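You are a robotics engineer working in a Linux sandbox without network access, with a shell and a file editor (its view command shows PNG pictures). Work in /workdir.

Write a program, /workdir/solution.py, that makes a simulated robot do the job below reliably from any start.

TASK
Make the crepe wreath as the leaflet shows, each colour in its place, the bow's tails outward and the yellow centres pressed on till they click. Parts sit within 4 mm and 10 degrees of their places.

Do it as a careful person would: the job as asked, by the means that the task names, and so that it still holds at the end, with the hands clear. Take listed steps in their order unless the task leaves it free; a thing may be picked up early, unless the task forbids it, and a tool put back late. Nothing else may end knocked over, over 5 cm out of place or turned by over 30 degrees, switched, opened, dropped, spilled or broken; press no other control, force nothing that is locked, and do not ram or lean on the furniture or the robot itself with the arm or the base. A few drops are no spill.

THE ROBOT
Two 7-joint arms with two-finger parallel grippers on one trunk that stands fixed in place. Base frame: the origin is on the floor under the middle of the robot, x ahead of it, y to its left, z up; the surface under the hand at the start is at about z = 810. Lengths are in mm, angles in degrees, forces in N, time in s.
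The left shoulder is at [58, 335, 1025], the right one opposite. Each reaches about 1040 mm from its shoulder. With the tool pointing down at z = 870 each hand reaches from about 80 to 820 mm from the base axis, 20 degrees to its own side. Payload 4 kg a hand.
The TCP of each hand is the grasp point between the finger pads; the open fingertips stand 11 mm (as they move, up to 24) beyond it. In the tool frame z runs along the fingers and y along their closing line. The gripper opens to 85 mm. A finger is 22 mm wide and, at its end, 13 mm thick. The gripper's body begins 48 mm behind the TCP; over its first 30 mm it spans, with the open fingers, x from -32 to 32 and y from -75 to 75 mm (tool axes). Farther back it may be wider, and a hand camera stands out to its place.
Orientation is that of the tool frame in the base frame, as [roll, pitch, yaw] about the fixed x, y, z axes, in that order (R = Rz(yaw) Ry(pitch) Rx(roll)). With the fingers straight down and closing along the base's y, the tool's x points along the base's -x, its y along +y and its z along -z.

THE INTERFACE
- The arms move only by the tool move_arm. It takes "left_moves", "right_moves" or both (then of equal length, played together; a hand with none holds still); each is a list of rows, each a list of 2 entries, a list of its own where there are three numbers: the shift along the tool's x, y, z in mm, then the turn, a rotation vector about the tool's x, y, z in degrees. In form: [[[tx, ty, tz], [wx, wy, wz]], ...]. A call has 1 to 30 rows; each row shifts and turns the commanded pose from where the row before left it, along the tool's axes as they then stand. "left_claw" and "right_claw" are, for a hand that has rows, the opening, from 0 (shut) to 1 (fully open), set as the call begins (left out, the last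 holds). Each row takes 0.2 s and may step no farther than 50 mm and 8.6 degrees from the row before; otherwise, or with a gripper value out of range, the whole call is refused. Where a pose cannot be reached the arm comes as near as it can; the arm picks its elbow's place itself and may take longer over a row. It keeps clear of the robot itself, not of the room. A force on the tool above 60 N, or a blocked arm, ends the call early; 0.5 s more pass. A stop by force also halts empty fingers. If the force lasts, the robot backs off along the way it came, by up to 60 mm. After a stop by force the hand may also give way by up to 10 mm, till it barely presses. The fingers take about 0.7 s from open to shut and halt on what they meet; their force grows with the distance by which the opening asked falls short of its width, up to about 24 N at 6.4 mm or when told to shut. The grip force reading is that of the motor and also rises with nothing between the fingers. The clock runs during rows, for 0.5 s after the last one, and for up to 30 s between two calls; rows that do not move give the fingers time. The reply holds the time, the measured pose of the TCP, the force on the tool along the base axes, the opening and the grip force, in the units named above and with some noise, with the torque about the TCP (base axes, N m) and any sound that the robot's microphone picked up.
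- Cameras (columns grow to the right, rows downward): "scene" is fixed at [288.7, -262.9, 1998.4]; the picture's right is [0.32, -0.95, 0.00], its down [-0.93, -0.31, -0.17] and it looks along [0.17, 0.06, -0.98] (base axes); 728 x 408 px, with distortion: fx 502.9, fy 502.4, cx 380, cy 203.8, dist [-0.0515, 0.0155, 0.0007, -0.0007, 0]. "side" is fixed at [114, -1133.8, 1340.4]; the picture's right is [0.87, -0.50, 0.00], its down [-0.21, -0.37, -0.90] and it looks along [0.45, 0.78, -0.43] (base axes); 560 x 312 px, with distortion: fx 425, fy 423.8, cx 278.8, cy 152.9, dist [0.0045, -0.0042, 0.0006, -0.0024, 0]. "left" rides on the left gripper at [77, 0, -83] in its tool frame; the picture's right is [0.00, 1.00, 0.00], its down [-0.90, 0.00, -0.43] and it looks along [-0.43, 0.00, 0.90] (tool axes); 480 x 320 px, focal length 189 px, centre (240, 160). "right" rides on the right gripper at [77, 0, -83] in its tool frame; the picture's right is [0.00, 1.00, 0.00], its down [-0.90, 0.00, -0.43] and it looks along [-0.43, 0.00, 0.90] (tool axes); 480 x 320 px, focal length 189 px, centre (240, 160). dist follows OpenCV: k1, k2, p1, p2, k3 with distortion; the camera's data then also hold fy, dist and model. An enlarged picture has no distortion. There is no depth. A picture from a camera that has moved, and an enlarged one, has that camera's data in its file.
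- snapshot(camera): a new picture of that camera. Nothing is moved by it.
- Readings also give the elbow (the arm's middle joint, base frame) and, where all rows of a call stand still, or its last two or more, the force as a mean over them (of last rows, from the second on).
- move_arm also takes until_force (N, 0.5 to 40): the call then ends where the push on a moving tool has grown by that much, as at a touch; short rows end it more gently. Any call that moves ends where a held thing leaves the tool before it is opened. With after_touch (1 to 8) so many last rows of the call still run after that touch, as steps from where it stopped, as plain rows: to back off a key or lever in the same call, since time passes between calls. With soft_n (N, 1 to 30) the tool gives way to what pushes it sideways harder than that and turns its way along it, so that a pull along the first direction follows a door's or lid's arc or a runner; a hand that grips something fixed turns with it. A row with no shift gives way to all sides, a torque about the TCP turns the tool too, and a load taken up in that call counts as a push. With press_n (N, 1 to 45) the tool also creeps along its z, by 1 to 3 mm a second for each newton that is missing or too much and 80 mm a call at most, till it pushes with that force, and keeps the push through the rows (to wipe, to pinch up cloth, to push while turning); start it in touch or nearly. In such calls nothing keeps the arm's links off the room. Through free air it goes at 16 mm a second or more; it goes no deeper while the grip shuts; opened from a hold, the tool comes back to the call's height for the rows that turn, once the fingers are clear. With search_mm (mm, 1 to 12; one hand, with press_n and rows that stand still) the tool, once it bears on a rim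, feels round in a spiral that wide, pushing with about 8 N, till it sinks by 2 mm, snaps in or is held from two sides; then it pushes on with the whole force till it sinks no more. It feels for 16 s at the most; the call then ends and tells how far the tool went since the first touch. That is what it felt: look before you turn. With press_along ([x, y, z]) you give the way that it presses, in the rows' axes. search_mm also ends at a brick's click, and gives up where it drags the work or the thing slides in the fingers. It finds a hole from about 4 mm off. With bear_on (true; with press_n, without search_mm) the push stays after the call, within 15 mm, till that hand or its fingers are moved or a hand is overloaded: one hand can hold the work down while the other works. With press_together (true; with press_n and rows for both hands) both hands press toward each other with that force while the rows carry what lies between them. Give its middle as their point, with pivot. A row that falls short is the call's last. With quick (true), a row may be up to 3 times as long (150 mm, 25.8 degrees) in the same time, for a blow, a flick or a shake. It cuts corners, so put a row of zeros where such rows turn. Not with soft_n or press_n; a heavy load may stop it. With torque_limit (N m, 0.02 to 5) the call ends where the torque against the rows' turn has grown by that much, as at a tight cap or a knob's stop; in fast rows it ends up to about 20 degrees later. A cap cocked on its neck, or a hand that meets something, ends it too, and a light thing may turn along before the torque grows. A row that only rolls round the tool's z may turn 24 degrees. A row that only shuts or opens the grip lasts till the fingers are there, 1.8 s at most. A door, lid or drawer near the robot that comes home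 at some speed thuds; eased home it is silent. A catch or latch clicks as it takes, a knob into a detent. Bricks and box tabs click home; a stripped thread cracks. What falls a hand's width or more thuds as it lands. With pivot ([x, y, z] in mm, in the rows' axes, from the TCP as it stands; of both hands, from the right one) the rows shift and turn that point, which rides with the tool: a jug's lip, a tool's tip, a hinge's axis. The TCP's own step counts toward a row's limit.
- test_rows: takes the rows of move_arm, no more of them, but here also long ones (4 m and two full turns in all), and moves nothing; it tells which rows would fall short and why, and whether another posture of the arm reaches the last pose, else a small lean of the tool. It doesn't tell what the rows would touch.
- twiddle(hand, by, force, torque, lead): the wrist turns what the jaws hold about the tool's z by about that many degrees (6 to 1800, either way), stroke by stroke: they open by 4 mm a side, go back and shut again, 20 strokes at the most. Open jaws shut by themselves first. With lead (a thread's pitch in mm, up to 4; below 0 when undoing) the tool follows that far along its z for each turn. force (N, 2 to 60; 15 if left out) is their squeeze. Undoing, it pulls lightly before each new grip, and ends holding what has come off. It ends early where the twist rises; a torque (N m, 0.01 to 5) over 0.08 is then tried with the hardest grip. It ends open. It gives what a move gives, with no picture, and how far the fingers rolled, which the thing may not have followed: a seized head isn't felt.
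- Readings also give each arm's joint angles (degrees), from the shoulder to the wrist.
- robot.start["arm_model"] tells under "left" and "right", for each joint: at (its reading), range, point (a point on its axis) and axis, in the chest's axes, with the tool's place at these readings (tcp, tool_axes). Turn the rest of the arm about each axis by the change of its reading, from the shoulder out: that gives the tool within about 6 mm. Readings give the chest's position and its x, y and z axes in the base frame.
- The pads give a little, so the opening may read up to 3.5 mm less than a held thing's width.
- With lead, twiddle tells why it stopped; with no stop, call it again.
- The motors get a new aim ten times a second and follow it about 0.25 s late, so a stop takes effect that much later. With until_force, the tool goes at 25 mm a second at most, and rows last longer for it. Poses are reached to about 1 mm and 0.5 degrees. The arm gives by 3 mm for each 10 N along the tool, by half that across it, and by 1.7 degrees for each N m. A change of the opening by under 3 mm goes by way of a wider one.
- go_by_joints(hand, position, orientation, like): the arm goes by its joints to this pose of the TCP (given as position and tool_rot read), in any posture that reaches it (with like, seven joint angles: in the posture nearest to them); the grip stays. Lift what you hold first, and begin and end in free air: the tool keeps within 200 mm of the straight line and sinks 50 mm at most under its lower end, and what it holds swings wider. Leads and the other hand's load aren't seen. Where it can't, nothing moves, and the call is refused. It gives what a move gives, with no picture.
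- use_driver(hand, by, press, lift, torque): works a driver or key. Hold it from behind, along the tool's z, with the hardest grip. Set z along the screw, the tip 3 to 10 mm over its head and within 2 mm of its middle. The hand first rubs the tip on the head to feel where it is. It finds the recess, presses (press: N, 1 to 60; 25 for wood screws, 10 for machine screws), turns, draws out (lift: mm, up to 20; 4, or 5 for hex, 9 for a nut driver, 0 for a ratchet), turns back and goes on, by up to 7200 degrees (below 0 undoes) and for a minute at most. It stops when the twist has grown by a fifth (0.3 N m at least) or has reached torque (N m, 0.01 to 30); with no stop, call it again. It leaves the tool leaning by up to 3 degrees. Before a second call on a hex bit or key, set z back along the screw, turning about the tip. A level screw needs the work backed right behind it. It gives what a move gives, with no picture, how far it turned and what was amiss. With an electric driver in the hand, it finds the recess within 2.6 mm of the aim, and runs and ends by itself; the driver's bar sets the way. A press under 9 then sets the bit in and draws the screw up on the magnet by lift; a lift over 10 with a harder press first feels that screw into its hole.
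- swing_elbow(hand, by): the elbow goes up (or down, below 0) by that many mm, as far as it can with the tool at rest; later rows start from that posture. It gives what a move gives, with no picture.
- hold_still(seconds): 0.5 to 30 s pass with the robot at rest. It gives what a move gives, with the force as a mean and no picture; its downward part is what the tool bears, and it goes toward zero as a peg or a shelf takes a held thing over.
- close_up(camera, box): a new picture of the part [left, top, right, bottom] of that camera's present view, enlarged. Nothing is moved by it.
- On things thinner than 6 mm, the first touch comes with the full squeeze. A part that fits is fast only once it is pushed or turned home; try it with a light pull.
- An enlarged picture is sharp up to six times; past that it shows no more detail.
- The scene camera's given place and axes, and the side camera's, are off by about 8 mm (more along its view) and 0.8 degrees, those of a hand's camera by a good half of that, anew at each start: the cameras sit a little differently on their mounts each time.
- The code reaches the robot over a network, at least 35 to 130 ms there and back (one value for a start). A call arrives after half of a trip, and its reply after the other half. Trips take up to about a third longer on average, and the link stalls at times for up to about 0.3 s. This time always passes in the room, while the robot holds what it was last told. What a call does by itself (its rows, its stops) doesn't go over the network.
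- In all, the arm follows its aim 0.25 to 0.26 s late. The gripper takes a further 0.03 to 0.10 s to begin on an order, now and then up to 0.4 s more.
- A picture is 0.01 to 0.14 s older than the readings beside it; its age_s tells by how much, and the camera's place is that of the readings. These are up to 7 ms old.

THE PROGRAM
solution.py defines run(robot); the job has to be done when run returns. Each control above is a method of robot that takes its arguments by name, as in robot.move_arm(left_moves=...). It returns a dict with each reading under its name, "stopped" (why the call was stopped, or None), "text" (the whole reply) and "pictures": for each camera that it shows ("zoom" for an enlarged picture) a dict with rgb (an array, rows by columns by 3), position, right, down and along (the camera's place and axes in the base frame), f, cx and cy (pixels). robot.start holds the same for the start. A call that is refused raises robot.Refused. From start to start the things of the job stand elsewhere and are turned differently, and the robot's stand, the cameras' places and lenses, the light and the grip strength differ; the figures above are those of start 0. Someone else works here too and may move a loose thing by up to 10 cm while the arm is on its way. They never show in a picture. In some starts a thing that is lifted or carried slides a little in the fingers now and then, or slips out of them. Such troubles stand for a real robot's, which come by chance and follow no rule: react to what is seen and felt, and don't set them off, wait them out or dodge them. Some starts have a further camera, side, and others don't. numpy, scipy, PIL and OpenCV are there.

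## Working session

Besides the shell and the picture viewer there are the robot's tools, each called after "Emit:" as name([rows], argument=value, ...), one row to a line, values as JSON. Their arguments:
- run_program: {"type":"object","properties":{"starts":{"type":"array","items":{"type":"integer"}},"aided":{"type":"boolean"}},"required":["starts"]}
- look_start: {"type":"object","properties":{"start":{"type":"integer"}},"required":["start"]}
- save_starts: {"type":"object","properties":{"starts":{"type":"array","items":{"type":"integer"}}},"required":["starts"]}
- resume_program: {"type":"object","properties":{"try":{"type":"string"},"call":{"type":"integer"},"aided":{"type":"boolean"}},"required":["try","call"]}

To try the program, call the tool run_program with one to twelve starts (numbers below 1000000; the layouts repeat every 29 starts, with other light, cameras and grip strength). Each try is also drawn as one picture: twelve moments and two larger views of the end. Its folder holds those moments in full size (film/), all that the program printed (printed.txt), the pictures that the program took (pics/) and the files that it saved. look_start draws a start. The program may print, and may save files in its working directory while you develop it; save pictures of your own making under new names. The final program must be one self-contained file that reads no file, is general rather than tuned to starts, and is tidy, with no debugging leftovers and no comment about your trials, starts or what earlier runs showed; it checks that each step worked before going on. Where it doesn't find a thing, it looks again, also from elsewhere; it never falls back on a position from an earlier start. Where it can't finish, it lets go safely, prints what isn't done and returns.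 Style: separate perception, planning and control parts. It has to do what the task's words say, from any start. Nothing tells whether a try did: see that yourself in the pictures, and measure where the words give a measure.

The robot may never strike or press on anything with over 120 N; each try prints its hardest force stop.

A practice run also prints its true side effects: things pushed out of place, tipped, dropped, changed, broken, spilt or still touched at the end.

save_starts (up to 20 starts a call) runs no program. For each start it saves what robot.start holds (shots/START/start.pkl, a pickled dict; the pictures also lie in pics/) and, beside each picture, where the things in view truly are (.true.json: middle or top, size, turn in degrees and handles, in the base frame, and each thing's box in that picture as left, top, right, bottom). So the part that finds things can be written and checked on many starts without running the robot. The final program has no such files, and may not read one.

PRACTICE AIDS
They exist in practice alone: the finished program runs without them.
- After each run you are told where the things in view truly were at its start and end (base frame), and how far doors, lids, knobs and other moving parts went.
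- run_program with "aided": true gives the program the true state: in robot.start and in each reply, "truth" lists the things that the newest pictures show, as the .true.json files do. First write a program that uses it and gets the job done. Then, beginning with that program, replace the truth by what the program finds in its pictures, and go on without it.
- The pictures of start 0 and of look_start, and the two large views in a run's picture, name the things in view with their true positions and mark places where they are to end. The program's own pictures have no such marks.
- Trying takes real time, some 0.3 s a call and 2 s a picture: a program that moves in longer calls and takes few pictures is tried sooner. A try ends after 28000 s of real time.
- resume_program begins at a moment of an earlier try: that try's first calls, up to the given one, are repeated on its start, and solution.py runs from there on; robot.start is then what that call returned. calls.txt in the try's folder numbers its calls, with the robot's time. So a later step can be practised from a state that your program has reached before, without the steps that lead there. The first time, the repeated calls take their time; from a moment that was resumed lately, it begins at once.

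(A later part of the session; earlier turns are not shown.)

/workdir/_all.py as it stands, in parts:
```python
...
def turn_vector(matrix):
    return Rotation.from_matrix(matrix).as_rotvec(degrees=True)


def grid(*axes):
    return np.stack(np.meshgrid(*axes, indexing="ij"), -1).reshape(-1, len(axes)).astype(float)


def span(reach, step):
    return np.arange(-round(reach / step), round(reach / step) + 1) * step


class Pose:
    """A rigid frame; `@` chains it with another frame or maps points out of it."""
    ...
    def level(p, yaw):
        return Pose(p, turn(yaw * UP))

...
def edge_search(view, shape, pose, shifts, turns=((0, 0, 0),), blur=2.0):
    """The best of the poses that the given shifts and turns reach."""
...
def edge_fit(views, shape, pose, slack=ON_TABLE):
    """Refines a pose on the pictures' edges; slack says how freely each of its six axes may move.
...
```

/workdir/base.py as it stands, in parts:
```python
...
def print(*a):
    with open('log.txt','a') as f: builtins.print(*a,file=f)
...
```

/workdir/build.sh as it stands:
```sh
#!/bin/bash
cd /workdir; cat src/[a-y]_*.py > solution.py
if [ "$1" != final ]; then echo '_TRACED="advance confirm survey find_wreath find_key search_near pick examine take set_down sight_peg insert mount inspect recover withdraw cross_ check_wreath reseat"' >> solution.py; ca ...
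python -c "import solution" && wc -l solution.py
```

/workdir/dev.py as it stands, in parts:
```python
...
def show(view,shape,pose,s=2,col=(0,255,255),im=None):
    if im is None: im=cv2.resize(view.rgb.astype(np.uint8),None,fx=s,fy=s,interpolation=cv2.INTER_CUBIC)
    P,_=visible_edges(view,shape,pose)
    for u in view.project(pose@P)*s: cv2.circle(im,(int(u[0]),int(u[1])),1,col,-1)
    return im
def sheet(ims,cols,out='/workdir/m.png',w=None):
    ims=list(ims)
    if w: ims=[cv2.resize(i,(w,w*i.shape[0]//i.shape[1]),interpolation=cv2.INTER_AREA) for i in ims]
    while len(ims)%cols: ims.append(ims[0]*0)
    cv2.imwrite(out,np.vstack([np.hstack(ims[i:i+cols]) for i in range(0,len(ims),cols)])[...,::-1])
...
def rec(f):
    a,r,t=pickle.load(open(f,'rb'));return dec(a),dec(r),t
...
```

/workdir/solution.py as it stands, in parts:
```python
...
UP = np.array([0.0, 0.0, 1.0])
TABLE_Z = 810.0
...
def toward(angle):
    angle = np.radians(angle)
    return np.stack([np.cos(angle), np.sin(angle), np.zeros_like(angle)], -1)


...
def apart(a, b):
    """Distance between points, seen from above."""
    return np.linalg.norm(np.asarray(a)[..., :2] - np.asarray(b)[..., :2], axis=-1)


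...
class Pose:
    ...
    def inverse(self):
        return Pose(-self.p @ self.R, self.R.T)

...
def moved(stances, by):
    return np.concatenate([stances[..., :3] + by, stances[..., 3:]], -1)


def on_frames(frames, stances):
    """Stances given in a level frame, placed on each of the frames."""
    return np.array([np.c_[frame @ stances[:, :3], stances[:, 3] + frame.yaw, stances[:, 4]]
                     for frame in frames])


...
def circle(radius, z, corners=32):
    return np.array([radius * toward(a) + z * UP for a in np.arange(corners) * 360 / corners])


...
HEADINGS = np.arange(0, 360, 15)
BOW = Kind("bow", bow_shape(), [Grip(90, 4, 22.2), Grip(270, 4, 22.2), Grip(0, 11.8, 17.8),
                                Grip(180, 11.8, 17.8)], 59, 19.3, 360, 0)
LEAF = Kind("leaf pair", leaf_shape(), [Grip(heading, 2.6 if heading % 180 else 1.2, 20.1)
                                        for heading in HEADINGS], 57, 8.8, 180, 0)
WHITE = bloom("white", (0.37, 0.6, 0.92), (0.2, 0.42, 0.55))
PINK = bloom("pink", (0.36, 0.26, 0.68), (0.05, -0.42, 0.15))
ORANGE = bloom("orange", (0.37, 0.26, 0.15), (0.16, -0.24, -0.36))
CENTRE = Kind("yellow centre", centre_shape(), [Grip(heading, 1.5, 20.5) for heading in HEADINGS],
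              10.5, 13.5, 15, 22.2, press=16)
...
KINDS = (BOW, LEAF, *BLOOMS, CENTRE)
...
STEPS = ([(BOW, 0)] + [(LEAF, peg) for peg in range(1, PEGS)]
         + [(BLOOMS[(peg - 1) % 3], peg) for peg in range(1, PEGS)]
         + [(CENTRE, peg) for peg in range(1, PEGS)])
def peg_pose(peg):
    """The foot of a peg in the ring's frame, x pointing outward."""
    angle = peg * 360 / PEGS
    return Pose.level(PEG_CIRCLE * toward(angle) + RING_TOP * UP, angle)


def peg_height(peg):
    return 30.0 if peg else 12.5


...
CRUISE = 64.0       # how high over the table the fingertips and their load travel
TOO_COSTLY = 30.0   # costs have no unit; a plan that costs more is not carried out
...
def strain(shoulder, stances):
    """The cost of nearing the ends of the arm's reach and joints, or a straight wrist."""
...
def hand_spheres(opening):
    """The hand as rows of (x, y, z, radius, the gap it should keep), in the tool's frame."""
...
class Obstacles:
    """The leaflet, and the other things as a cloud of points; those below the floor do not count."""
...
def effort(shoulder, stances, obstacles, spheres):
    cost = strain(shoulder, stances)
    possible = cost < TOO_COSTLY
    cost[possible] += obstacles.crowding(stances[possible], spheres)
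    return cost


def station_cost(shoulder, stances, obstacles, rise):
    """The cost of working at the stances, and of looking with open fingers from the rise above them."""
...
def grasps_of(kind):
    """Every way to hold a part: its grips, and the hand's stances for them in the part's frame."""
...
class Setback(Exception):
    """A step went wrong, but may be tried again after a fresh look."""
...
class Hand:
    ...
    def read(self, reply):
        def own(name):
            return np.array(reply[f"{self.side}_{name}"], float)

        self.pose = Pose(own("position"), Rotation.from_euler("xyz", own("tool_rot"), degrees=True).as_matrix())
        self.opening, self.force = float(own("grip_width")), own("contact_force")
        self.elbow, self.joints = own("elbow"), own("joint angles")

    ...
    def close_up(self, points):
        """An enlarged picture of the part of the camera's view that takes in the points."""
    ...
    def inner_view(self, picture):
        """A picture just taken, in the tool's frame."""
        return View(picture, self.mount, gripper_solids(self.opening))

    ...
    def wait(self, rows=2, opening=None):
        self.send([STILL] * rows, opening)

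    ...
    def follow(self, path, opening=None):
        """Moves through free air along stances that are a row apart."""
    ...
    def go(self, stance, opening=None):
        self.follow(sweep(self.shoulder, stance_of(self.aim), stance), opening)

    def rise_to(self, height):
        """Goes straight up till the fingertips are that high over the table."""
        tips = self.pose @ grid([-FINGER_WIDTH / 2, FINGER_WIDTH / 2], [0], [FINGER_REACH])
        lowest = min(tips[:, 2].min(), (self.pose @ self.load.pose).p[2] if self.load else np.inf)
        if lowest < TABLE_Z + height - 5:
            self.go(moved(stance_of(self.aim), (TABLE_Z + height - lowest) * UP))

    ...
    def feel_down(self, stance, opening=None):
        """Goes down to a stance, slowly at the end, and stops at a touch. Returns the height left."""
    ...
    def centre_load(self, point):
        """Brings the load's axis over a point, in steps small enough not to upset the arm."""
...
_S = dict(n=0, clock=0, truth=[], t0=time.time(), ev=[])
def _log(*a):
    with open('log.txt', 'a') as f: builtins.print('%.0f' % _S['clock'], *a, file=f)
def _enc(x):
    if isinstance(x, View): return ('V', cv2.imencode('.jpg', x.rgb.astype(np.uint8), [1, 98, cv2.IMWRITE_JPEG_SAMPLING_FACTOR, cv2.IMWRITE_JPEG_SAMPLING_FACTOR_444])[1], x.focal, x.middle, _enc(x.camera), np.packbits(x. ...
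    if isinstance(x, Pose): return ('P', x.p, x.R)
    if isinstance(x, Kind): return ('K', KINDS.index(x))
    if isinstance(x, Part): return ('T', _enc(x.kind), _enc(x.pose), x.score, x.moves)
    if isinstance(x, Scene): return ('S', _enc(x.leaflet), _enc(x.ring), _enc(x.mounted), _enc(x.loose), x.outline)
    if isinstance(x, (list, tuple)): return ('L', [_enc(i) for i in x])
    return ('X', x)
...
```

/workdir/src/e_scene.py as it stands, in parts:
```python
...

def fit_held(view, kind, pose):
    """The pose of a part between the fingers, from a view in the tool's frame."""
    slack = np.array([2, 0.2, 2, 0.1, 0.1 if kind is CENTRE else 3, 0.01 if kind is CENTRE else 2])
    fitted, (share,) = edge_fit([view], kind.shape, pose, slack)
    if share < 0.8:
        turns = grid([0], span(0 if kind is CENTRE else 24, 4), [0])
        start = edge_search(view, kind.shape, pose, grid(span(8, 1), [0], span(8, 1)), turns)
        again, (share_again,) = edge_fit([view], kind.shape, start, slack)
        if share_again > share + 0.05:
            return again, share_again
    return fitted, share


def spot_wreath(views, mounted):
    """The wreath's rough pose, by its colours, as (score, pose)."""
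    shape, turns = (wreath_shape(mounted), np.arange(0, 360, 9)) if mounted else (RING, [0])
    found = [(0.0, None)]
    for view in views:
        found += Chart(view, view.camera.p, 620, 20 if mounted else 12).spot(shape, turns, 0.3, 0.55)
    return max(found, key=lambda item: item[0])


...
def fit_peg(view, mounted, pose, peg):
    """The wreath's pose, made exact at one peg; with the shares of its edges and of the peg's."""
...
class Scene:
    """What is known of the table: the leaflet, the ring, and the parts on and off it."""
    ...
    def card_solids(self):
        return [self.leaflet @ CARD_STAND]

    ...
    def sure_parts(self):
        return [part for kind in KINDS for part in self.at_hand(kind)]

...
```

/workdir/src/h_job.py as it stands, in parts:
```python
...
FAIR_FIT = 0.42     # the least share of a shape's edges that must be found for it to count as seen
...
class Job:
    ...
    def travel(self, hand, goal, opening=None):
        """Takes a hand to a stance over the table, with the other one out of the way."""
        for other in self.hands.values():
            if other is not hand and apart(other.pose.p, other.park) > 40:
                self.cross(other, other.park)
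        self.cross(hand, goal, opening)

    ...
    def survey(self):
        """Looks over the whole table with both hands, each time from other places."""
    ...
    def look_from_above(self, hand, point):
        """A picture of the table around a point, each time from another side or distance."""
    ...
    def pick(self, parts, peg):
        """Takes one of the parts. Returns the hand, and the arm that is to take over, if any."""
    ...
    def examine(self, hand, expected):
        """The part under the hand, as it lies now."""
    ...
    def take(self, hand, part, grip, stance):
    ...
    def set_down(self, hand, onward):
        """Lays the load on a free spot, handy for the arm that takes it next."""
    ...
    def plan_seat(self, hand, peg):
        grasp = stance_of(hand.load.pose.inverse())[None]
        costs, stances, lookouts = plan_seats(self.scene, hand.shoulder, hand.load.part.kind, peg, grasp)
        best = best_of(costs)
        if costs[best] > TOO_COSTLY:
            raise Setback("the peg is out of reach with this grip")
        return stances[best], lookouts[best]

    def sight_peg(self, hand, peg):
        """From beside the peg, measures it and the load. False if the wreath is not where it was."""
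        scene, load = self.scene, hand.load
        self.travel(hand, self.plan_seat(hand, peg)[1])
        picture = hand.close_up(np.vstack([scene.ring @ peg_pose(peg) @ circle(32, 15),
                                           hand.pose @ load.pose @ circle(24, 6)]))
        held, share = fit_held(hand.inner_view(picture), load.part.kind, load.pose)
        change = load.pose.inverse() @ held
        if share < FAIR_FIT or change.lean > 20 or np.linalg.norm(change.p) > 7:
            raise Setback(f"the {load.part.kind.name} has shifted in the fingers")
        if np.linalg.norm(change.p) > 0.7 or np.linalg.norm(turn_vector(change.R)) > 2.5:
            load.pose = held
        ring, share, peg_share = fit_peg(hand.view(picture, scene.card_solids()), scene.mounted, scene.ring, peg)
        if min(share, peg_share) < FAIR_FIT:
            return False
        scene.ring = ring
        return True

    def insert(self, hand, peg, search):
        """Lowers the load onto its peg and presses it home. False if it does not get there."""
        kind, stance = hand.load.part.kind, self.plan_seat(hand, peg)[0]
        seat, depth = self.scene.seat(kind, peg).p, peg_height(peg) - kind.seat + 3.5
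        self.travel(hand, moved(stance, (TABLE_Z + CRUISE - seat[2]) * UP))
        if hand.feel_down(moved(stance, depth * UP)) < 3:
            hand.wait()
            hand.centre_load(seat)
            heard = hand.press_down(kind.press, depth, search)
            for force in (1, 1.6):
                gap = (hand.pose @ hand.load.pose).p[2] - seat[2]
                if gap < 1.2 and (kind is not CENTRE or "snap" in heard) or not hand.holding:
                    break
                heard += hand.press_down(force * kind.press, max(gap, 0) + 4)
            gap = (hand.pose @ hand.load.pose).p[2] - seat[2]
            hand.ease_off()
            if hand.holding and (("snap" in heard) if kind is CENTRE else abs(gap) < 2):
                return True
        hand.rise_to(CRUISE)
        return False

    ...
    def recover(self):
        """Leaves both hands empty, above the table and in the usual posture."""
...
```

View /workdir/m.png

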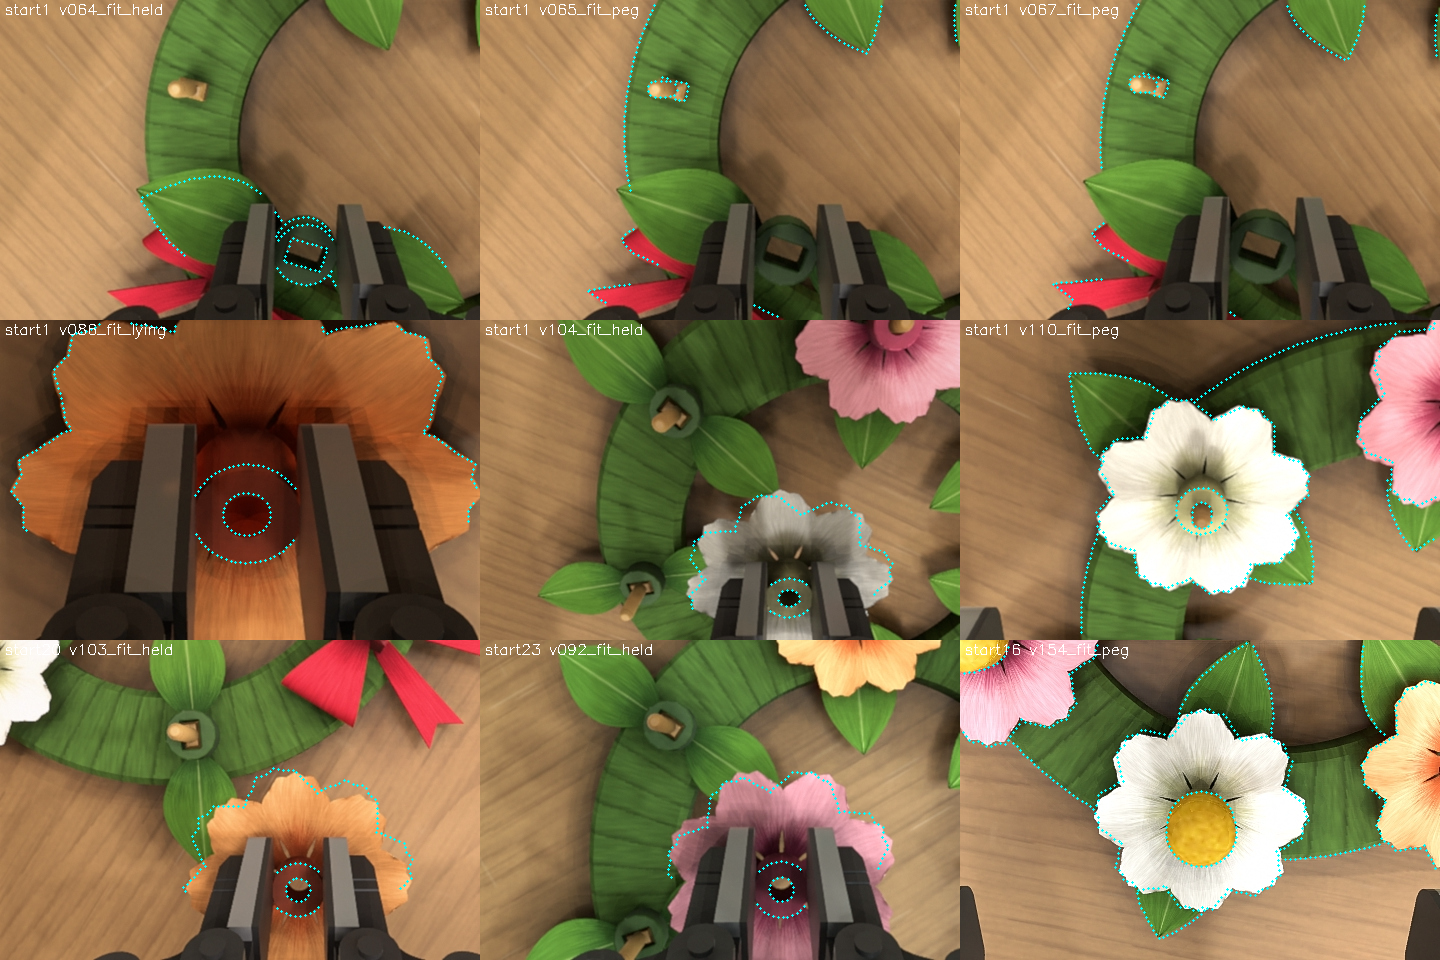

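```bash
cd /workdir; ev(){ echo "=== $1"; awk -v a=$2 -v b=$3 '$1>=a && $1<=b' runs/012_start$1/log.txt | sed 's/ j \[.*\] */ /; s/the force on the tool changed.*//' | cut -c1-200; }; ev 16 806 828; ev 23 218 240; ev 25 350 372; ev 25 622 645; ev 20 538 558
```

```text
=== 16
806       #483 move r 4 {'right_claw': 0.0} [ 643.7 -673.7  840.4  -30.2   -0.2] F [-0.5, 0.3, 0.8] w 20.7 
806    v139 fit_lying ([ 642.1 -672.8  810. ] y-0.0 0.96)
807       #485 move r 4  [ 643.7 -675.9  905.6  -30.2   -0.3] F [0.3, 0.5, -0.4] w 20.7 
808       #486 move r 3  [ 643.7 -675.9  905.6  -30.2   -0.3] F [0.3, 0.8, 0.2] w 20.7 
808 < pick (right None)
808 > mount (right 4) 
808 > sight_peg (right 4) 
811       #487 move r 15  [ 576.3 -380.2  903.8    1.6    0.1] F [-0.4, 3.2, -1.3] w 0.0 stopped in row 10 (right hand): the held thing left the tool; the commanded pose is now the measured one
811 SETBACK sight_peg the yellow centre slipped
811 > recover () 
812       #488 move l 2  [ 285.1  498.2 1142.5   15.3    0.2] F [-0.6, 0.0, 0.4] w 85.3 
813       #489 move r 2  [ 576.4 -385.5  903.9    1.2    0.1] F [-0.1, -0.4, -0.1] w 0.0 
813 > search_near (right [ 576.4 -385.5  810. ] yellow centre) 
816       #490 move r 9  [ 438.4 -470.5 1099.8  -15.    19.9] F [0.7, 0.6, -0.1] w 0.0 
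816    v140 find_parts (yel[ 607 -539]:0.84 yel[687 -69]:0.80 yel[ 644 -734]:0.78)
823       #492 move r 7  [ 479.1 -290.2 1031.4   -0.3   19.9] F [-0.3, 0.9, -0.4] w 0.0 
823    v141 find_parts (yel[ 607 -538]:0.77 yel[687 -65]:0.75)
823 > advance (yellow centre 4) 
823 > pick ((yel[ 644 -734]:0.78 yel[ 607 -538]:0.77 yel[687 -65]:0.75) 4) 
823    plan c0.2 right yel[ 607 -538]:0.77 g345 [ 607.  -538.3  835.6  345.     0. ] None
=== 23
219       #113 move r 4 {'right_claw': 0.0} [ 414.  -617.6  834.9  -70.8   -0.2] F [0.1, -0.8, 0.0] w 20.0 
219    v037 fit_lying ([ 413.6 -616.7  810. ] y109.3 0.77)
220       #115 move r 4  [ 414.1 -617.8  898.8  -70.8   -0.2] F [-0.6, 0.1, 0.0] w 20.0 
220 < pick (right None)
220 > mount (right 3) 
220 > sight_peg (right 3) 
223       #116 move r 13  [ 606.8 -302.2  898.3  -31.3   -0.4] F [-1.0, 4.2, -0.4] w 0.3 stopped in row 11 (right hand): the held thing left the tool; the commanded pose is now the measured one
223 SETBACK sight_peg the leaf pair slipped
223 > recover () 
224       #117 move l 2  [ 289.7  499.6 1139.4   15.1   -0.1] F [-0.4, 0.4, -0.7] w 85.3 
225       #118 move r 2  [ 606.6 -307.5  899.1  -31.7   -0.1] F [-0.4, -0.8, 0.5] w 0.3 
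225 > search_near (right [ 606.6 -307.5  810. ] leaf pair) 
228       #119 move r 9  [ 477.2 -232.9 1066.    14.6   20. ] F [1.1, -0.4, 0.0] w 0.3 
228    v038 find_parts (whi[492 130]:0.93 lea[ 520 -441]:0.91 pin[602  60]:0.90 lea[ 407 -164]:0.90 yel[412  -1]:0.88 yel[ 730 -396]:0.84 whi[700 -11]:0.80 ora[497  25]:0.78 yel[ 422 -376]:0.77 yel[ 7
234       #121 move r 7  [ 468.4 -391.8 1104.4  -15.2   19.8] F [0.5, 0.7, 0.4] w 0.3 
234    v039 find_parts (lea[ 607 -745]:0.95 lea[ 407 -165]:0.94 yel[ 729 -397]:0.90 lea[ 519 -442]:0.90 whi[712 -10]:0.89 yel[ 742 -547]:0.89 yel[414  -2]:0.80 lea[ 377 -197]:0.72)
234 > advance (leaf pair 3) 
234 > pick ((lea[ 607 -745]:0.95 lea[ 407 -165]:0.94 lea[ 335 -228]:0.90 lea[ 519 -442]:0.90) 3) 
234    plan c0.3 right lea[ 519 -442]:0.90 g180 [ 519.9 -442.6  835.3  315.     0. ] None
240       #123 move r 8 {'right_claw': 1.0} [ 520.1 -442.   904.4  -45.2   -0. ] F [0.3, -1.3, -1.2] w 84.7 
240 > examine (right lea[ 519 -442]:0.90) 
240    v040 find_parts (lea[ 519 -444]:0.91 yel[ 422 -377]:0.67)
240    v041 fit_lying ([ 518.8 -443.6  810. ] y130.8 1.00)
240 < examine lea[ 518 -443]:1.00
240    plan c0.3 right lea[ 518 -443]:1.00 g180 [ 518.8 -443.6  835.3  310.8    0. ] None
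=== 25
350       #202 move r 16 {'until_force': 3.5, 'right_claw': 0.31} [363.8  12.6 840.9  40.9  -0.1] F [1.0, 1.2, 1.2] w 26.5 
351       #203 move r 4 {'right_claw': 0.0} [363.8  12.5 841.1  40.8  -0.1] F [0.5, 0.2, -0.7] w 15.1 
351    v065 fit_lying ([364.1  12.9 810. ] y-21.2 0.79)
353       #205 move r 4  [364.   13.4 902.8  40.8  -0.1] F [0.2, -0.3, -0.1] w 15.1 
353 < pick (right None)
353 > mount (right 1) 
353 > sight_peg (right 1) 
355       #206 move r 11  [ 449.3 -197.1  905.7   26.9   -0.3] F [1.2, -4.0, -1.5] w 0.2 stopped in row 8 (right hand): the held thing left the tool; the commanded pose is now the measured one
355 SETBACK sight_peg the pink bloom slipped
355 > recover () 
356       #207 move l 2  [ 288.8  498.6 1141.    15.    -0. ] F [0.1, -1.6, 0.6] w 85.2 
357       #208 move r 2  [ 447.9 -192.1  906.1   27.3   -0.2] F [0.0, -0.9, 0.0] w 0.2 
357 > search_near (right [ 447.9 -192.1  810. ] pink bloom) 
359       #209 move r 8  [ 306.4 -150.5 1065.5   30.    20.1] F [0.0, 1.1, 0.0] w 0.2 
359    v066 find_parts (pin[389 -46]:0.89 whi[349 208]:0.87 yel[ 444 -323]:0.85)
364       #211 move r 7  [ 333.6 -312.7 1103.4   -0.1   20.2] F [-0.4, 0.4, 0.6] w 0.2 
365       #212 move r 3  [ 333.6 -312.5 1103.4   -0.1   20.2] F [0.2, 0.0, -0.3] w 0.2 
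365    v067 find_parts (yel[ 443 -324]:0.90 pin[391 -46]:0.89 yel[ 641 -496]:0.85 yel[ 633 -556]:0.78 ora[526  43]:0.73 yel[638  60]:0.66)
365 > advance (pink bloom 1) 
365 > pick ((pin[564 160]:0.92 pin[391 -46]:0.89) 1) 
365    plan c0.8 right pin[391 -46]:0.89 g45 [391.2 -46.5 840.5  45.    0. ] None
372       #214 move r 12 {'right_claw': 1.0} [392.1 -46.6 909.1  45.2  -0.3] F [-0.4, 0.1, -0.2] w 85.2 
372 > examine (right pin[391 -46]:0.89) 
372    v068 find_parts (pin[390 -43]:0.83)
372    v069 fit_lying ([391.  -44.4 810. ] y18.9 1.00)
372 < examine pin[390 -44]:1.00
372    plan c0.8 right pin[390 -44]:1.00 g15 [391.  -44.4 840.5  33.9   0. ] None
=== 25
622       #376 move r 15 {'until_force': 3.5, 'right_claw': 0.37} [ 647.4 -499.2  833.6  -14.6    0.2] F [-0.1, 0.2, 1.2] w 31.9 
623       #377 move r 4 {'right_claw': 0.0} [ 647.3 -498.8  834.1  -15.     0.1] F [0.0, -0.9, 0.5] w 21.1 
623    v112 fit_lying ([ 647.2 -498.8  810. ] y-0.0 0.86)
625       #379 move r 4  [ 645.1 -500.6  899.2  -15.     0.1] F [-0.3, -0.3, 0.4] w 21.1 
625 < pick (right None)
625 > mount (right 1) 
625 > sight_peg (right 1) 
627       #380 move r 9  [ 501.5 -300.7  891.8    7.4    0.3] F [0.6, 1.1, 0.3] w 0.0 stopped in row 8 (right hand): the held thing left the tool; the commanded pose is now the measured one
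627 SETBACK sight_peg the yellow centre slipped
627 > recover () 
628       #381 move l 2  [ 294.5  501.5 1142.5   14.8   -0.2] F [0.7, 0.0, -0.1] w 84.9 
629       #382 move r 2  [ 502.  -302.9  891.1    7.2    0.2] F [0.1, -0.4, -1.2] w 0.0 
629 > search_near (right [ 502.  -302.9  810. ] yellow centre) 
630       #383 move r 3  [ 502.  -303.2  898.8    7.2    0.2] F [-0.5, 0.8, -0.1] w 0.0 
632       #384 move r 7  [ 384.9 -238.8 1029.3   15.    20. ] F [-0.3, -0.2, -0.4] w 0.0 
632    v113 find_parts (yel[ 444 -323]:0.87 yel[ 602 -440]:0.79 yel[ 632 -555]:0.69)
632 > advance (yellow centre 1) 
632 > pick ((yel[662   6]:0.88 yel[ 444 -323]:0.87 yel[674 147]:0.81 yel[ 602 -440]:0.79 yel[649  65]:0.73 yel[ 632 -555]:0.69) 1) 
632    plan c0.2 right yel[ 444 -323]:0.87 g0 [ 444.9 -323.3  835.6    0.     0. ] None
639       #386 move r 7 {'right_claw': 1.0} [ 445.2 -320.4  903.6   -0.     0.1] F [-0.6, -0.4, 0.0] w 85.3 
639 > examine (right yel[ 444 -323]:0.87) 
639    v114 find_parts (yel[ 443 -324]:0.77)
639    v115 fit_lying ([ 444.1 -323.3  810. ] y0.0 0.79)
639 < examine yel[ 444 -323]:1.00
639    plan c0.2 right yel[ 444 -323]:1.00 g0 [ 444.1 -323.3  835.6    0.     0. ] None
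641       #388 move r 3 {'right_claw': 0.37} [ 443.7 -322.5  899.8    0.1    0.1] F [0.7, 0.4, -0.5] w 31.8 
641 > take (right yel[ 444 -323]:1.00  [ 444.1 -323.3  835.6    0.     0. ]) 
645       #389 move r 16 {'until_force': 3.5, 'right_claw': 0.37} [ 442.6 -324.4  835.8    0.1    0.1] F [0.1, 0.3, 0.7] w 31.8 
=== 20
540       #333 move l 8  [ 594.8 -118.1  901.6  -58.6   24.1] F [-0.4, -0.5, 0.4] w 15.6 
542       #334 move l 6 {'until_force': 3.5} [ 594.5 -118.1  887.5  -58.6   24.1] F [0.4, 0.4, 0.1] w 15.6 stopped in row 6 (left hand): 
543       #335 move l 2  [ 594.5 -118.1  887.5  -58.6   24.1] F [-0.2, 0.3, 0.6] w 15.6 
546       #336 move l 11 {'press_n': 8.0} [ 595.2 -118.8  887.2  -58.7   24.6] F [-0.7, -1.0, 8.3] w 15.6 
549       #337 move l 13 {'press_n': 8.0} [ 595.7 -119.2  887.   -58.6   24.7] F [-1.2, -0.2, 8.9] w 15.6 
552       #338 move l 13 {'press_n': 12.8} [ 595.  -117.9  864.9  -58.6   24.4] F [-2.8, 3.8, 12.8] w 15.1 
553       #339 move l 2  [ 595.1 -117.9  864.9  -58.5   24.3] F [-1.6, 1.1, 8.6] w 15.1 
554       #340 move l 2  [ 595.1 -117.9  864.9  -58.5   24.3] F [-0.9, 1.1, 7.2] w 15.1 
555       #341 move l 2  [ 595.1 -117.9  865.   -58.5   24.3] F [0.0, -0.2, 5.1] w 15.1 
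556       #342 move l 3  [ 594.8 -117.7  897.9  -58.6   24. ] F [0.2, 0.6, -0.2] w 15.1 
556 < insert False
556 > sight_peg (left 6) 
558       #343 move l 4  [530.4 -98.4 899.6 -58.5  23.7] F [-0.4, -0.4, 0.5] w 15.1 
558    v103 fit_held ([-7.  -0.2 27.5] r[-173.8   16.4  -27.3] 0.35)
558 SETBACK sight_peg the orange bloom has shifted in the fingers
558 > recover () 
```

```bash
cd /workdir; cat > t9.py <<'E'
from dev import *
ims=[]
for f in ['012_start1/v064','012_start1/v066','012_start1/v050','012_start1/v104','012_start20/v103','012_start23/v092','012_start19/v045']:
    a,r,t=rec(glob.glob('runs/'+f+'_*')[0]); v,kind,pose=a
    best=[]
    for yaw in span(24,4):
        p0=pose@Pose.level((0,0,0),yaw)
        p0=edge_search(v,kind.shape,p0,grid(span(3,1),[0],span(3,1)))
        p,(s,)=edge_fit([v],kind.shape,p0,np.array([3,.3,3,5,5,5]))
        best.append((s,p))
    s,p=max(best,key=lambda x:x[0])
    print(f,'%.2f'%r[1],'%.2f'%s,'tool shift',p.p-pose.p,'tool turn',turn_vector(p.R@pose.R.T),'own',turn_vector(pose.R.T@p.R))
    ims.append(show(v,kind.shape,p,1))
sheet(ims,3)
E
python t9.py; for s in 1 2 4 7 11 16 18 19 20 22 23 25; do echo -n "$s: "; grep fit_held runs/012_start$s/log.txt | awk '{print $NF}' | tr -d ')' | tr '\n' ' '; echo; done;  ev(){ echo "=== $1"; awk -v a=$2 -v b=$3 '$1>=a && $1<=b' runs/012_start$1/log.txt | sed 's/ j \[.*\] */ /; s/the force on the tool changed.*//' | cut -c1-200; }; ev 20 528 540; ev 1 338 352
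```

```text
012_start1/v064 0.60 0.88 tool shift [-0.04  0.03 -0.22] tool turn [-0.74 -0.84  5.57] own [ 0.99 -0.61 -5.56]
012_start1/v066 0.82 0.88 tool shift [ 3.84 -0.28 -4.48] tool turn [-1.14  0.07  2.17] own [-0.24  0.36 -2.41]
012_start1/v050 0.67 0.66 tool shift [-0.01 -0.02 -0.15] tool turn [ 0.36 -1.33 -0.1 ] own [1.33 0.35 0.1 ]
012_start1/v104 0.30 0.90 tool shift [ 0.32  0.   -0.89] tool turn [-0.16 -0.31  9.96] own [-0.31  0.18 -9.96]
012_start20/v103 0.35 0.98 tool shift [-4.21 -0.02  3.52] tool turn [-5.79 -0.52 10.68] own [ -0.81   0.62 -12.12]
012_start23/v092 0.41 0.85 tool shift [-0.48  0.04 -0.56] tool turn [-3.66 -0.37  8.34] own [-0.    0.41 -9.11]
012_start19/v045 0.63 0.66 tool shift [ 0.07 -0.02 -0.05] tool turn [ 0.06 -0.23  0.07] own [ 0.06  0.23 -0.07]
1: 0.89 0.89 0.93 0.79 0.67 0.86 0.60 0.82 0.92 0.97 0.89 0.88 0.30 0.91 0.71 1.00 1.00 0.96 1.00 1.00 1.00 
2: 0.96 0.89 0.96 0.80 0.80 0.76 0.88 0.90 0.88 0.91 0.91 0.93 0.90 0.96 1.00 0.93 1.00 1.00 1.00 
4: 0.95 0.94 0.79 0.75 0.82 0.87 0.82 0.96 0.93 0.96 0.93 0.88 0.91 1.00 1.00 1.00 1.00 1.00 1.00 
7: 0.98 0.85 0.90 0.88 0.94 0.86 0.83 0.89 0.95 0.91 0.96 0.93 0.93 1.00 1.00 0.96 0.96 1.00 1.00 
11: 0.95 0.86 0.92 0.84 0.79 0.89 0.89 0.93 0.90 0.91 0.91 0.96 0.93 1.00 1.00 0.94 0.97 1.00 1.00 
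16: 0.76 0.97 0.84 0.88 0.94 0.90 0.95 0.95 0.93 0.93 0.96 0.94 0.91 1.00 0.96 1.00 1.00 1.00 1.00 
18: 0.84 0.87 0.84 0.91 0.91 0.74 0.79 0.88 0.97 0.88 0.93 0.93 0.91 1.00 1.00 1.00 1.00 1.00 1.00 
19: 0.80 0.77 0.87 0.76 0.63 0.80 0.80 0.90 0.89 0.91 0.91 0.97 0.88 1.00 1.00 1.00 1.00 0.96 1.00 
20: 0.83 0.87 0.94 0.92 0.89 0.93 0.85 0.90 0.93 0.93 0.91 0.90 0.48 0.35 0.89 0.96 1.00 0.93 1.00 1.00 0.96 
22: 0.81 0.85 0.95 0.90 0.81 0.86 0.84 0.88 0.95 0.93 0.95 0.92 0.89 1.00 1.00 1.00 1.00 1.00 1.00 
23: 0.93 0.94 0.89 0.83 0.84 0.76 0.81 0.92 0.93 0.96 0.41 0.93 0.89 0.93 1.00 1.00 0.96 0.96 1.00 1.00 
25: 0.75 0.84 0.93 0.85 0.86 0.74 0.81 0.94 0.94 0.93 0.95 0.95 0.92 1.00 1.00 1.00 1.00 1.00 1.00 
=== 20
530       #327 move l 16 {'until_force': 3.5, 'left_claw': 0.31} [881.5 135.5 842.4  -6.1  32.1] F [-0.5, 0.3, 1.0] w 26.3 
532       #328 move l 4 {'left_claw': 0.0} [881.3 135.6 842.2  -6.   32.1] F [-0.4, 0.2, 0.9] w 16.1 
532    v100 fit_lying ([887. 135. 810.] y9.1 0.85)
533       #330 move l 4  [881.2 135.  907.3  -6.   32.1] F [0.0, 0.1, -0.4] w 16.1 
533 < pick (left None)
533 > mount (left 6) 
533 > sight_peg (left 6) 
537       #331 move l 14  [ 531.8 -149.9  905.8  -14.3   32.1] F [0.3, 0.2, -0.9] w 15.6 
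537    v101 fit_held ([-6.9  0.  26.7] r[-171.6   20.7  -36.4] 0.48)
537    v102 fit_peg ([ 659.6 -199.7  810. ] y-179.5 0.67 0.85)
537 < sight_peg True
537 > insert (left 6) {'search': None}
540       #333 move l 8  [ 594.8 -118.1  901.6  -58.6   24.1] F [-0.4, -0.5, 0.4] w 15.6 
=== 1
338       #185 move r 4  [ 595.2 -845.2  904.4  -63.    16.1] F [-0.2, 0.1, 0.3] w 20.5 
338 < pick (right None)
338 > mount (right 6) 
338 > sight_peg (right 6) 
342       #186 move r 17  [ 520.  -287.1  900.4   50.3   16. ] F [-0.4, -0.2, 0.5] w 19.9 
342    v064 fit_held ([-12.6   0.   32.1] r[-135.1   98.2  -20.3] 0.60)
342    v065 fit_peg ([ 574.7 -302.   810. ] y176.8 0.67 0.62)
342 < sight_peg True
342 > insert (right 6) {'search': None}
343       #188 move r 3  [ 520.2 -286.1  908.5   50.3   16. ] F [-0.5, -0.4, -0.7] w 19.9 
345       #189 move r 4  [ 520.1 -217.8  908.    53.1   18.1] F [0.3, 0.6, 0.2] w 19.9 
347       #190 move r 6 {'until_force': 3.5} [ 517.1 -218.4  891.8   53.1   18.1] F [0.2, 0.3, -0.2] w 19.9 
348       #191 move r 2  [ 517.1 -218.5  891.9   53.1   18.1] F [-0.6, 0.2, -0.3] w 19.9 
349       #192 move r 3  [ 517.2 -218.6  890.8   53.1   18.1] F [0.1, -0.6, 0.5] w 19.9 
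350       #193 move r 3  [ 518.5 -218.6  890.9   53.1   18.1] F [0.2, 0.3, -0.1] w 19.9 
351       #194 move r 3  [ 518.5 -218.6  891.    53.1   18.1] F [0.3, 1.1, 0.4] w 19.9 
352       #195 move r 3  [ 517.5 -218.5  891.2   53.1   18.1] F [0.6, -0.5, 0.1] w 19.9 
```

View /workdir/m.png

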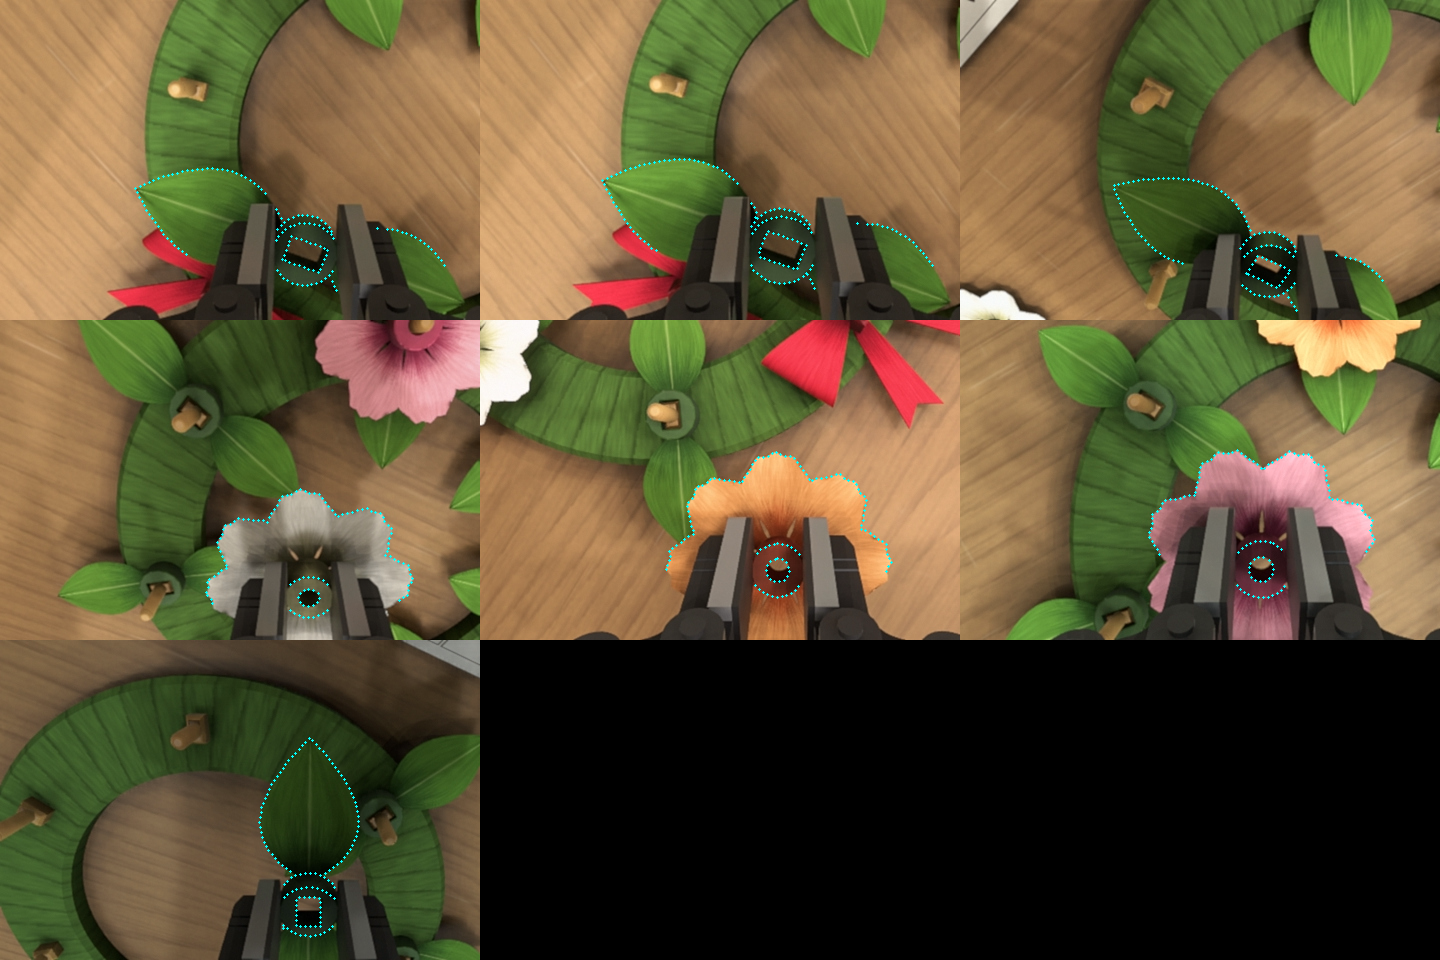

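```bash
cd /workdir; python - <<'E'
def sub(f,a,b):
    s=open(f).read(); assert s.count(a)==1,(f,a,s.count(a)); open(f,'w').write(s.replace(a,b))
f='src/e_scene.py'
s=open(f).read()
i=s.index('def fit_held'); j=s.index('def spot_wreath')
s=s[:i]+'''def fit_held(view, kind, pose):
    """The pose of a part between the fingers, from a view in the tool's frame. It may have slid."""
    slack = np.array([1, 0.2, 1, 3, 3, 3]) * ([1, 1, 1, 0.03, 0.03, 0.03] if kind is CENTRE else 1)
    best, (share,) = edge_fit([view], kind.shape, pose, slack)
    spins = [] if kind is CENTRE else [pose @ Pose.level((0, 0, 0), spin) for spin in span(24, 4)]
    swings = grid([0], span(0 if kind is CENTRE else 24, 4), [0])
    for good in (0.85, 0.6):
        if share < good:
            starts = spins if good > 0.8 else [
                edge_search(view, kind.shape, start, grid(span(8, 1), [0], span(8, 1)), swings)
                for start in spins[::2] or [pose]]
            for again, (share_again,) in [edge_fit([view], kind.shape, start, slack) for start in starts]:
                if share_again > share + 0.04:
                    best, share = again, share_again
    return best, share


'''+s[j:]
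open(f,'w').write(s)
f='src/h_job.py'
s=open(f).read()
i=s.index('    def sight_peg'); j=s.index('            hand.centre_load(seat)')
s=s[:i]+'''    def sight_load(self, hand, picture):
        """Measures the load in the fingers. False if it had to be found anew, having slid."""
        load = hand.load
        held, share = fit_held(hand.inner_view(picture), load.part.kind, load.pose)
        change = load.pose.inverse() @ held
        if share < 0.5 or change.lean > 20 or np.linalg.norm(change.p) > 7:
            raise Setback(f"the {load.part.kind.name} has shifted in the fingers")
        if np.linalg.norm(change.p) < 1 and np.linalg.norm(turn_vector(change.R)) < 3:
            return True
        load.pose = held
        return False

    def sight_peg(self, hand, peg):
        """From beside the peg, measures it and the load. False if the wreath is not where it was."""
        scene = self.scene
        self.travel(hand, self.plan_seat(hand, peg)[1])
        picture = hand.close_up(np.vstack([scene.ring @ peg_pose(peg) @ circle(32, 15),
                                           hand.pose @ hand.load.pose @ circle(24, 6)]))
        self.sight_load(hand, picture)
        view = hand.view(picture, scene.card_solids())
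        ring, share, peg_share = fit_peg(view, scene.mounted, scene.ring, peg)
        if min(share, peg_share) < FAIR_FIT:
            return False
        scene.ring = ring
        return True

    def insert(self, hand, peg, search):
        """Lowers the load onto its peg and presses it home. False if it does not get there."""
        kind = hand.load.part.kind
        seat, depth = self.scene.seat(kind, peg).p, peg_height(peg) - kind.seat + 3.5
        for _ in range(3):
            stance = self.plan_seat(hand, peg)[0]
            self.travel(hand, moved(stance, (TABLE_Z + CRUISE - seat[2]) * UP))
            if self.sight_load(hand, hand.close_up(hand.pose @ hand.load.pose @ circle(36, 6))):
                break
        if hand.feel_down(moved(stance, depth * UP)) < 3:
            hand.wait()
'''+s[j:]
open(f,'w').write(s)
sub('build.sh','sight_peg','sight_peg sight_load')
E
cat > t9.py <<'E'
from dev import *
import time
for f in ['012_start1/v064','012_start1/v050','012_start1/v104','012_start20/v101','012_start23/v092','012_start19/v045','012_start25/v018']:
    g=glob.glob('runs/'+f+'_fit_held*')
    if not g: continue
    a,r,t=rec(g[0]); v,kind,pose=a;t0=time.time()
    p,s=fit_held(*a)
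    print(f,'%.2f'%r[1],'%.2f'%s,'tool shift',p.p-pose.p,'own',turn_vector(pose.R.T@p.R),'%.1fs'%(time.time()-t0))
E
python t9.py
cat > droptail.py <<'E'

# ---- data collection on dropped parts
SCEN={(575,-302):(0,'bLLLL'),(645,-269):(0,'F'),(571,-280):(1,'LLLLLL'),(688,-194):(4,'LLLPWO'),(623,-231):(7,'PWOPWO'),(566,-176):(7,'OWPOWPC'),
      (580,-136):(10,'PWOCCC'),(550,-244):(13,'CCCCCC'),(608,-200):(13,'CCCCCC'),(580,-151):(15,'CCCC'),(658,-200):(0,'T'),(714,-176):(0,'F')}
def _work(self):
    rt=[t for t in self.hands['left'].robot.start['truth'] if 'ring' in t['name']][0]['centre']
    n,what=SCEN[min(SCEN,key=lambda k:apart(k,rt))]
    rng=np.random.default_rng(int(rt[0]));sc=self.scene;K=dict(b=BOW,L=LEAF,P=PINK,W=WHITE,O=ORANGE,C=CENTRE)
    allsteps=sc.steps_left;sc.steps_left=lambda:[s for s in STEPS[:n] if s not in sc.mounted]
    ah=Scene.at_hand
    def at_hand(kind):
        sl=sc.steps_left;sc.steps_left=allsteps;r=ah(sc,kind);sc.steps_left=sl;return r
    sc.at_hand=at_hand
    self.survey();_work0(self);mode=what if what in 'FT' else 'W'
    if mode=='F': what='bLPWOCCLC'
    if mode=='T': what='bLLPWOCC'
    for i,ch in enumerate(what):
      try:
        kind=K[ch];ps=[p for p in sc.at_hand(kind) if apart(p.pose.p,UP)<760] or sc.at_hand(kind)
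        if mode=='F':
            part=min(ps,key=lambda p:apart(p.pose.p,[550,-200]));hand=min(self.hands.values(),key=lambda h:apart(h.shoulder,part.pose.p))
            grips,gr=grasps_of(kind);ok=[j for j in range(len(gr)) if gr[j][4]==55 and (kind is not LEAF or gr[j][3]%180==0)]
            st=on_frames([part.pose],gr[ok])[0];c=station_cost(hand.shoulder,st,Obstacles(sc,without=part),CRUISE);j=c.argmin()
            if c[j]>TOO_COSTLY: continue
            self.travel(hand,moved(st[j],70*UP),85);part=self.examine(hand,part);s=on_frames([part.pose],gr[ok])[0][j]
            self.travel(hand,moved(s,64*UP),grips[ok[j]].opening);self.take(hand,part,grips[ok[j]],s)
            tilt=-58 if ch!='C' else rng.choice([-58,-40,-30]);at=part.pose.p
            cand=grid([at[0]],[at[1]],[TABLE_Z+100],HEADINGS,[tilt]);c=strain(hand.shoulder,cand)+effort(hand.shoulder,cand*[1,1,1,1,0],Obstacles(sc),hand_spheres(31))
            g=cand[c.argmin()];_log('FLIP',g,c.min());hand.rise_to(110)
            mid=g*[1,1,1,1,0]+[0,0,50,0,0];self.travel(hand,mid);hand.go(g+[0,0,50,0,0]);hand.go(g);hand.load=None;hand.wait(5,60);hand.go(g+[0,0,50,0,0]);hand.go(mid)
        else:
            hand,_=self.pick(ps,None)
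            if mode=='W': at=sc.ring@(rng.uniform(65,135)*toward((i*151+rng.uniform(-25,25))%360))
            else:
                o=[p for p in sc.sure_parts() if apart(p.pose.p,hand.shoulder)<700 and p.kind is not CENTRE];o=o[rng.integers(len(o))];at=o.pose.p+rng.uniform(5,35)*toward(rng.uniform(0,360));sc.loose.remove(o);_keep=o
            off=(hand.pose@hand.load.pose).p-hand.pose.p
            cand=grid([at[0]],[at[1]],[TABLE_Z+CRUISE+32],HEADINGS,[hand.stance[4]]);c=station_cost(hand.shoulder,cand,Obstacles(sc),0);g=cand[c.argmin()]
            if c.min()>TOO_COSTLY: self.set_down(hand,hand.side);continue
            d=toward(g[3]+rng.choice([-90,90]));self.travel(hand,moved(g,-30*d));hand.load=None;hand.follow(np.array([moved(g,d*x) for x in (-10,10,30,50)]),40)
        kn=_enc(sc);shots=[]
        for k in range(3):
            pic=self.look_from_above(hand,np.r_[at[:2],TABLE_Z]);T=_S['truth']
            nm={'b':'bow','L':'leaf','P':'pink','W':'white','O':'orange','C':'centre'}[ch]
            known=[p.pose.p for p in sc.loose if p.kind is kind]+[sc.seat(*m).p for m in sc.mounted if m[0] is kind]+_S.setdefault('dr',[])
            c=[t for t in T if nm in t['name'] and all(apart(t['centre'],q)>(25 if kind is BOW else 6) for q in known)]
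            tt=min(c,key=lambda t:apart(t['centre'],at)) if c else None
            if tt and apart(tt['centre'],at)>160: tt=None
            mid=np.array(tt['centre']) if tt else np.r_[at[:2],830]
            z=hand.close_up(mid+circle(kind.radius+25 if tt else 90,0))
            shots.append((_enc(hand.view(pic,sc.card_solids())),_enc(hand.view(z,sc.card_solids())),tt,T))
        if tt: _S['dr'].append(np.array(tt['centre']))
        _log('DROP',i,kind.name,at,tt);pickle.dump((kn,KINDS.index(kind),at,shots),open('drop%d.pkl'%i,'wb'))
      except Setback as e:
        _log('skip',e)
        with suppress(Setback): self.recover()
    sc.steps_left=lambda:[]
_work0=Job.work;Job.work=_work
E
./build.sh; cat droptail.py >> solution.py; python -c "import solution"
```

```text
012_start1/v064 0.60 0.88 tool shift [-0.03  0.04 -0.23] own [ 0.94 -0.61 -5.56] 4.0s
012_start1/v050 0.67 0.65 tool shift [ 0.07 -0.03 -0.24] own [1.2  0.22 0.05] 1.5s
012_start1/v104 0.30 0.90 tool shift [ 0.3   0.   -0.86] own [-0.33  0.21 -9.97] 1.5s
012_start20/v101 0.48 0.95 tool shift [ 0.07 -0.27 -0.04] own [ 1.54  0.04 -6.  ] 2.2s
012_start23/v092 0.41 0.86 tool shift [-0.47  0.05 -0.65] own [-0.18  0.61 -9.1 ] 2.5s
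012_start19/v045 0.63 0.65 tool shift [ 0.07 -0.02 -0.07] own [ 0.06  0.34 -0.06] 2.1s
1692 solution.py
```

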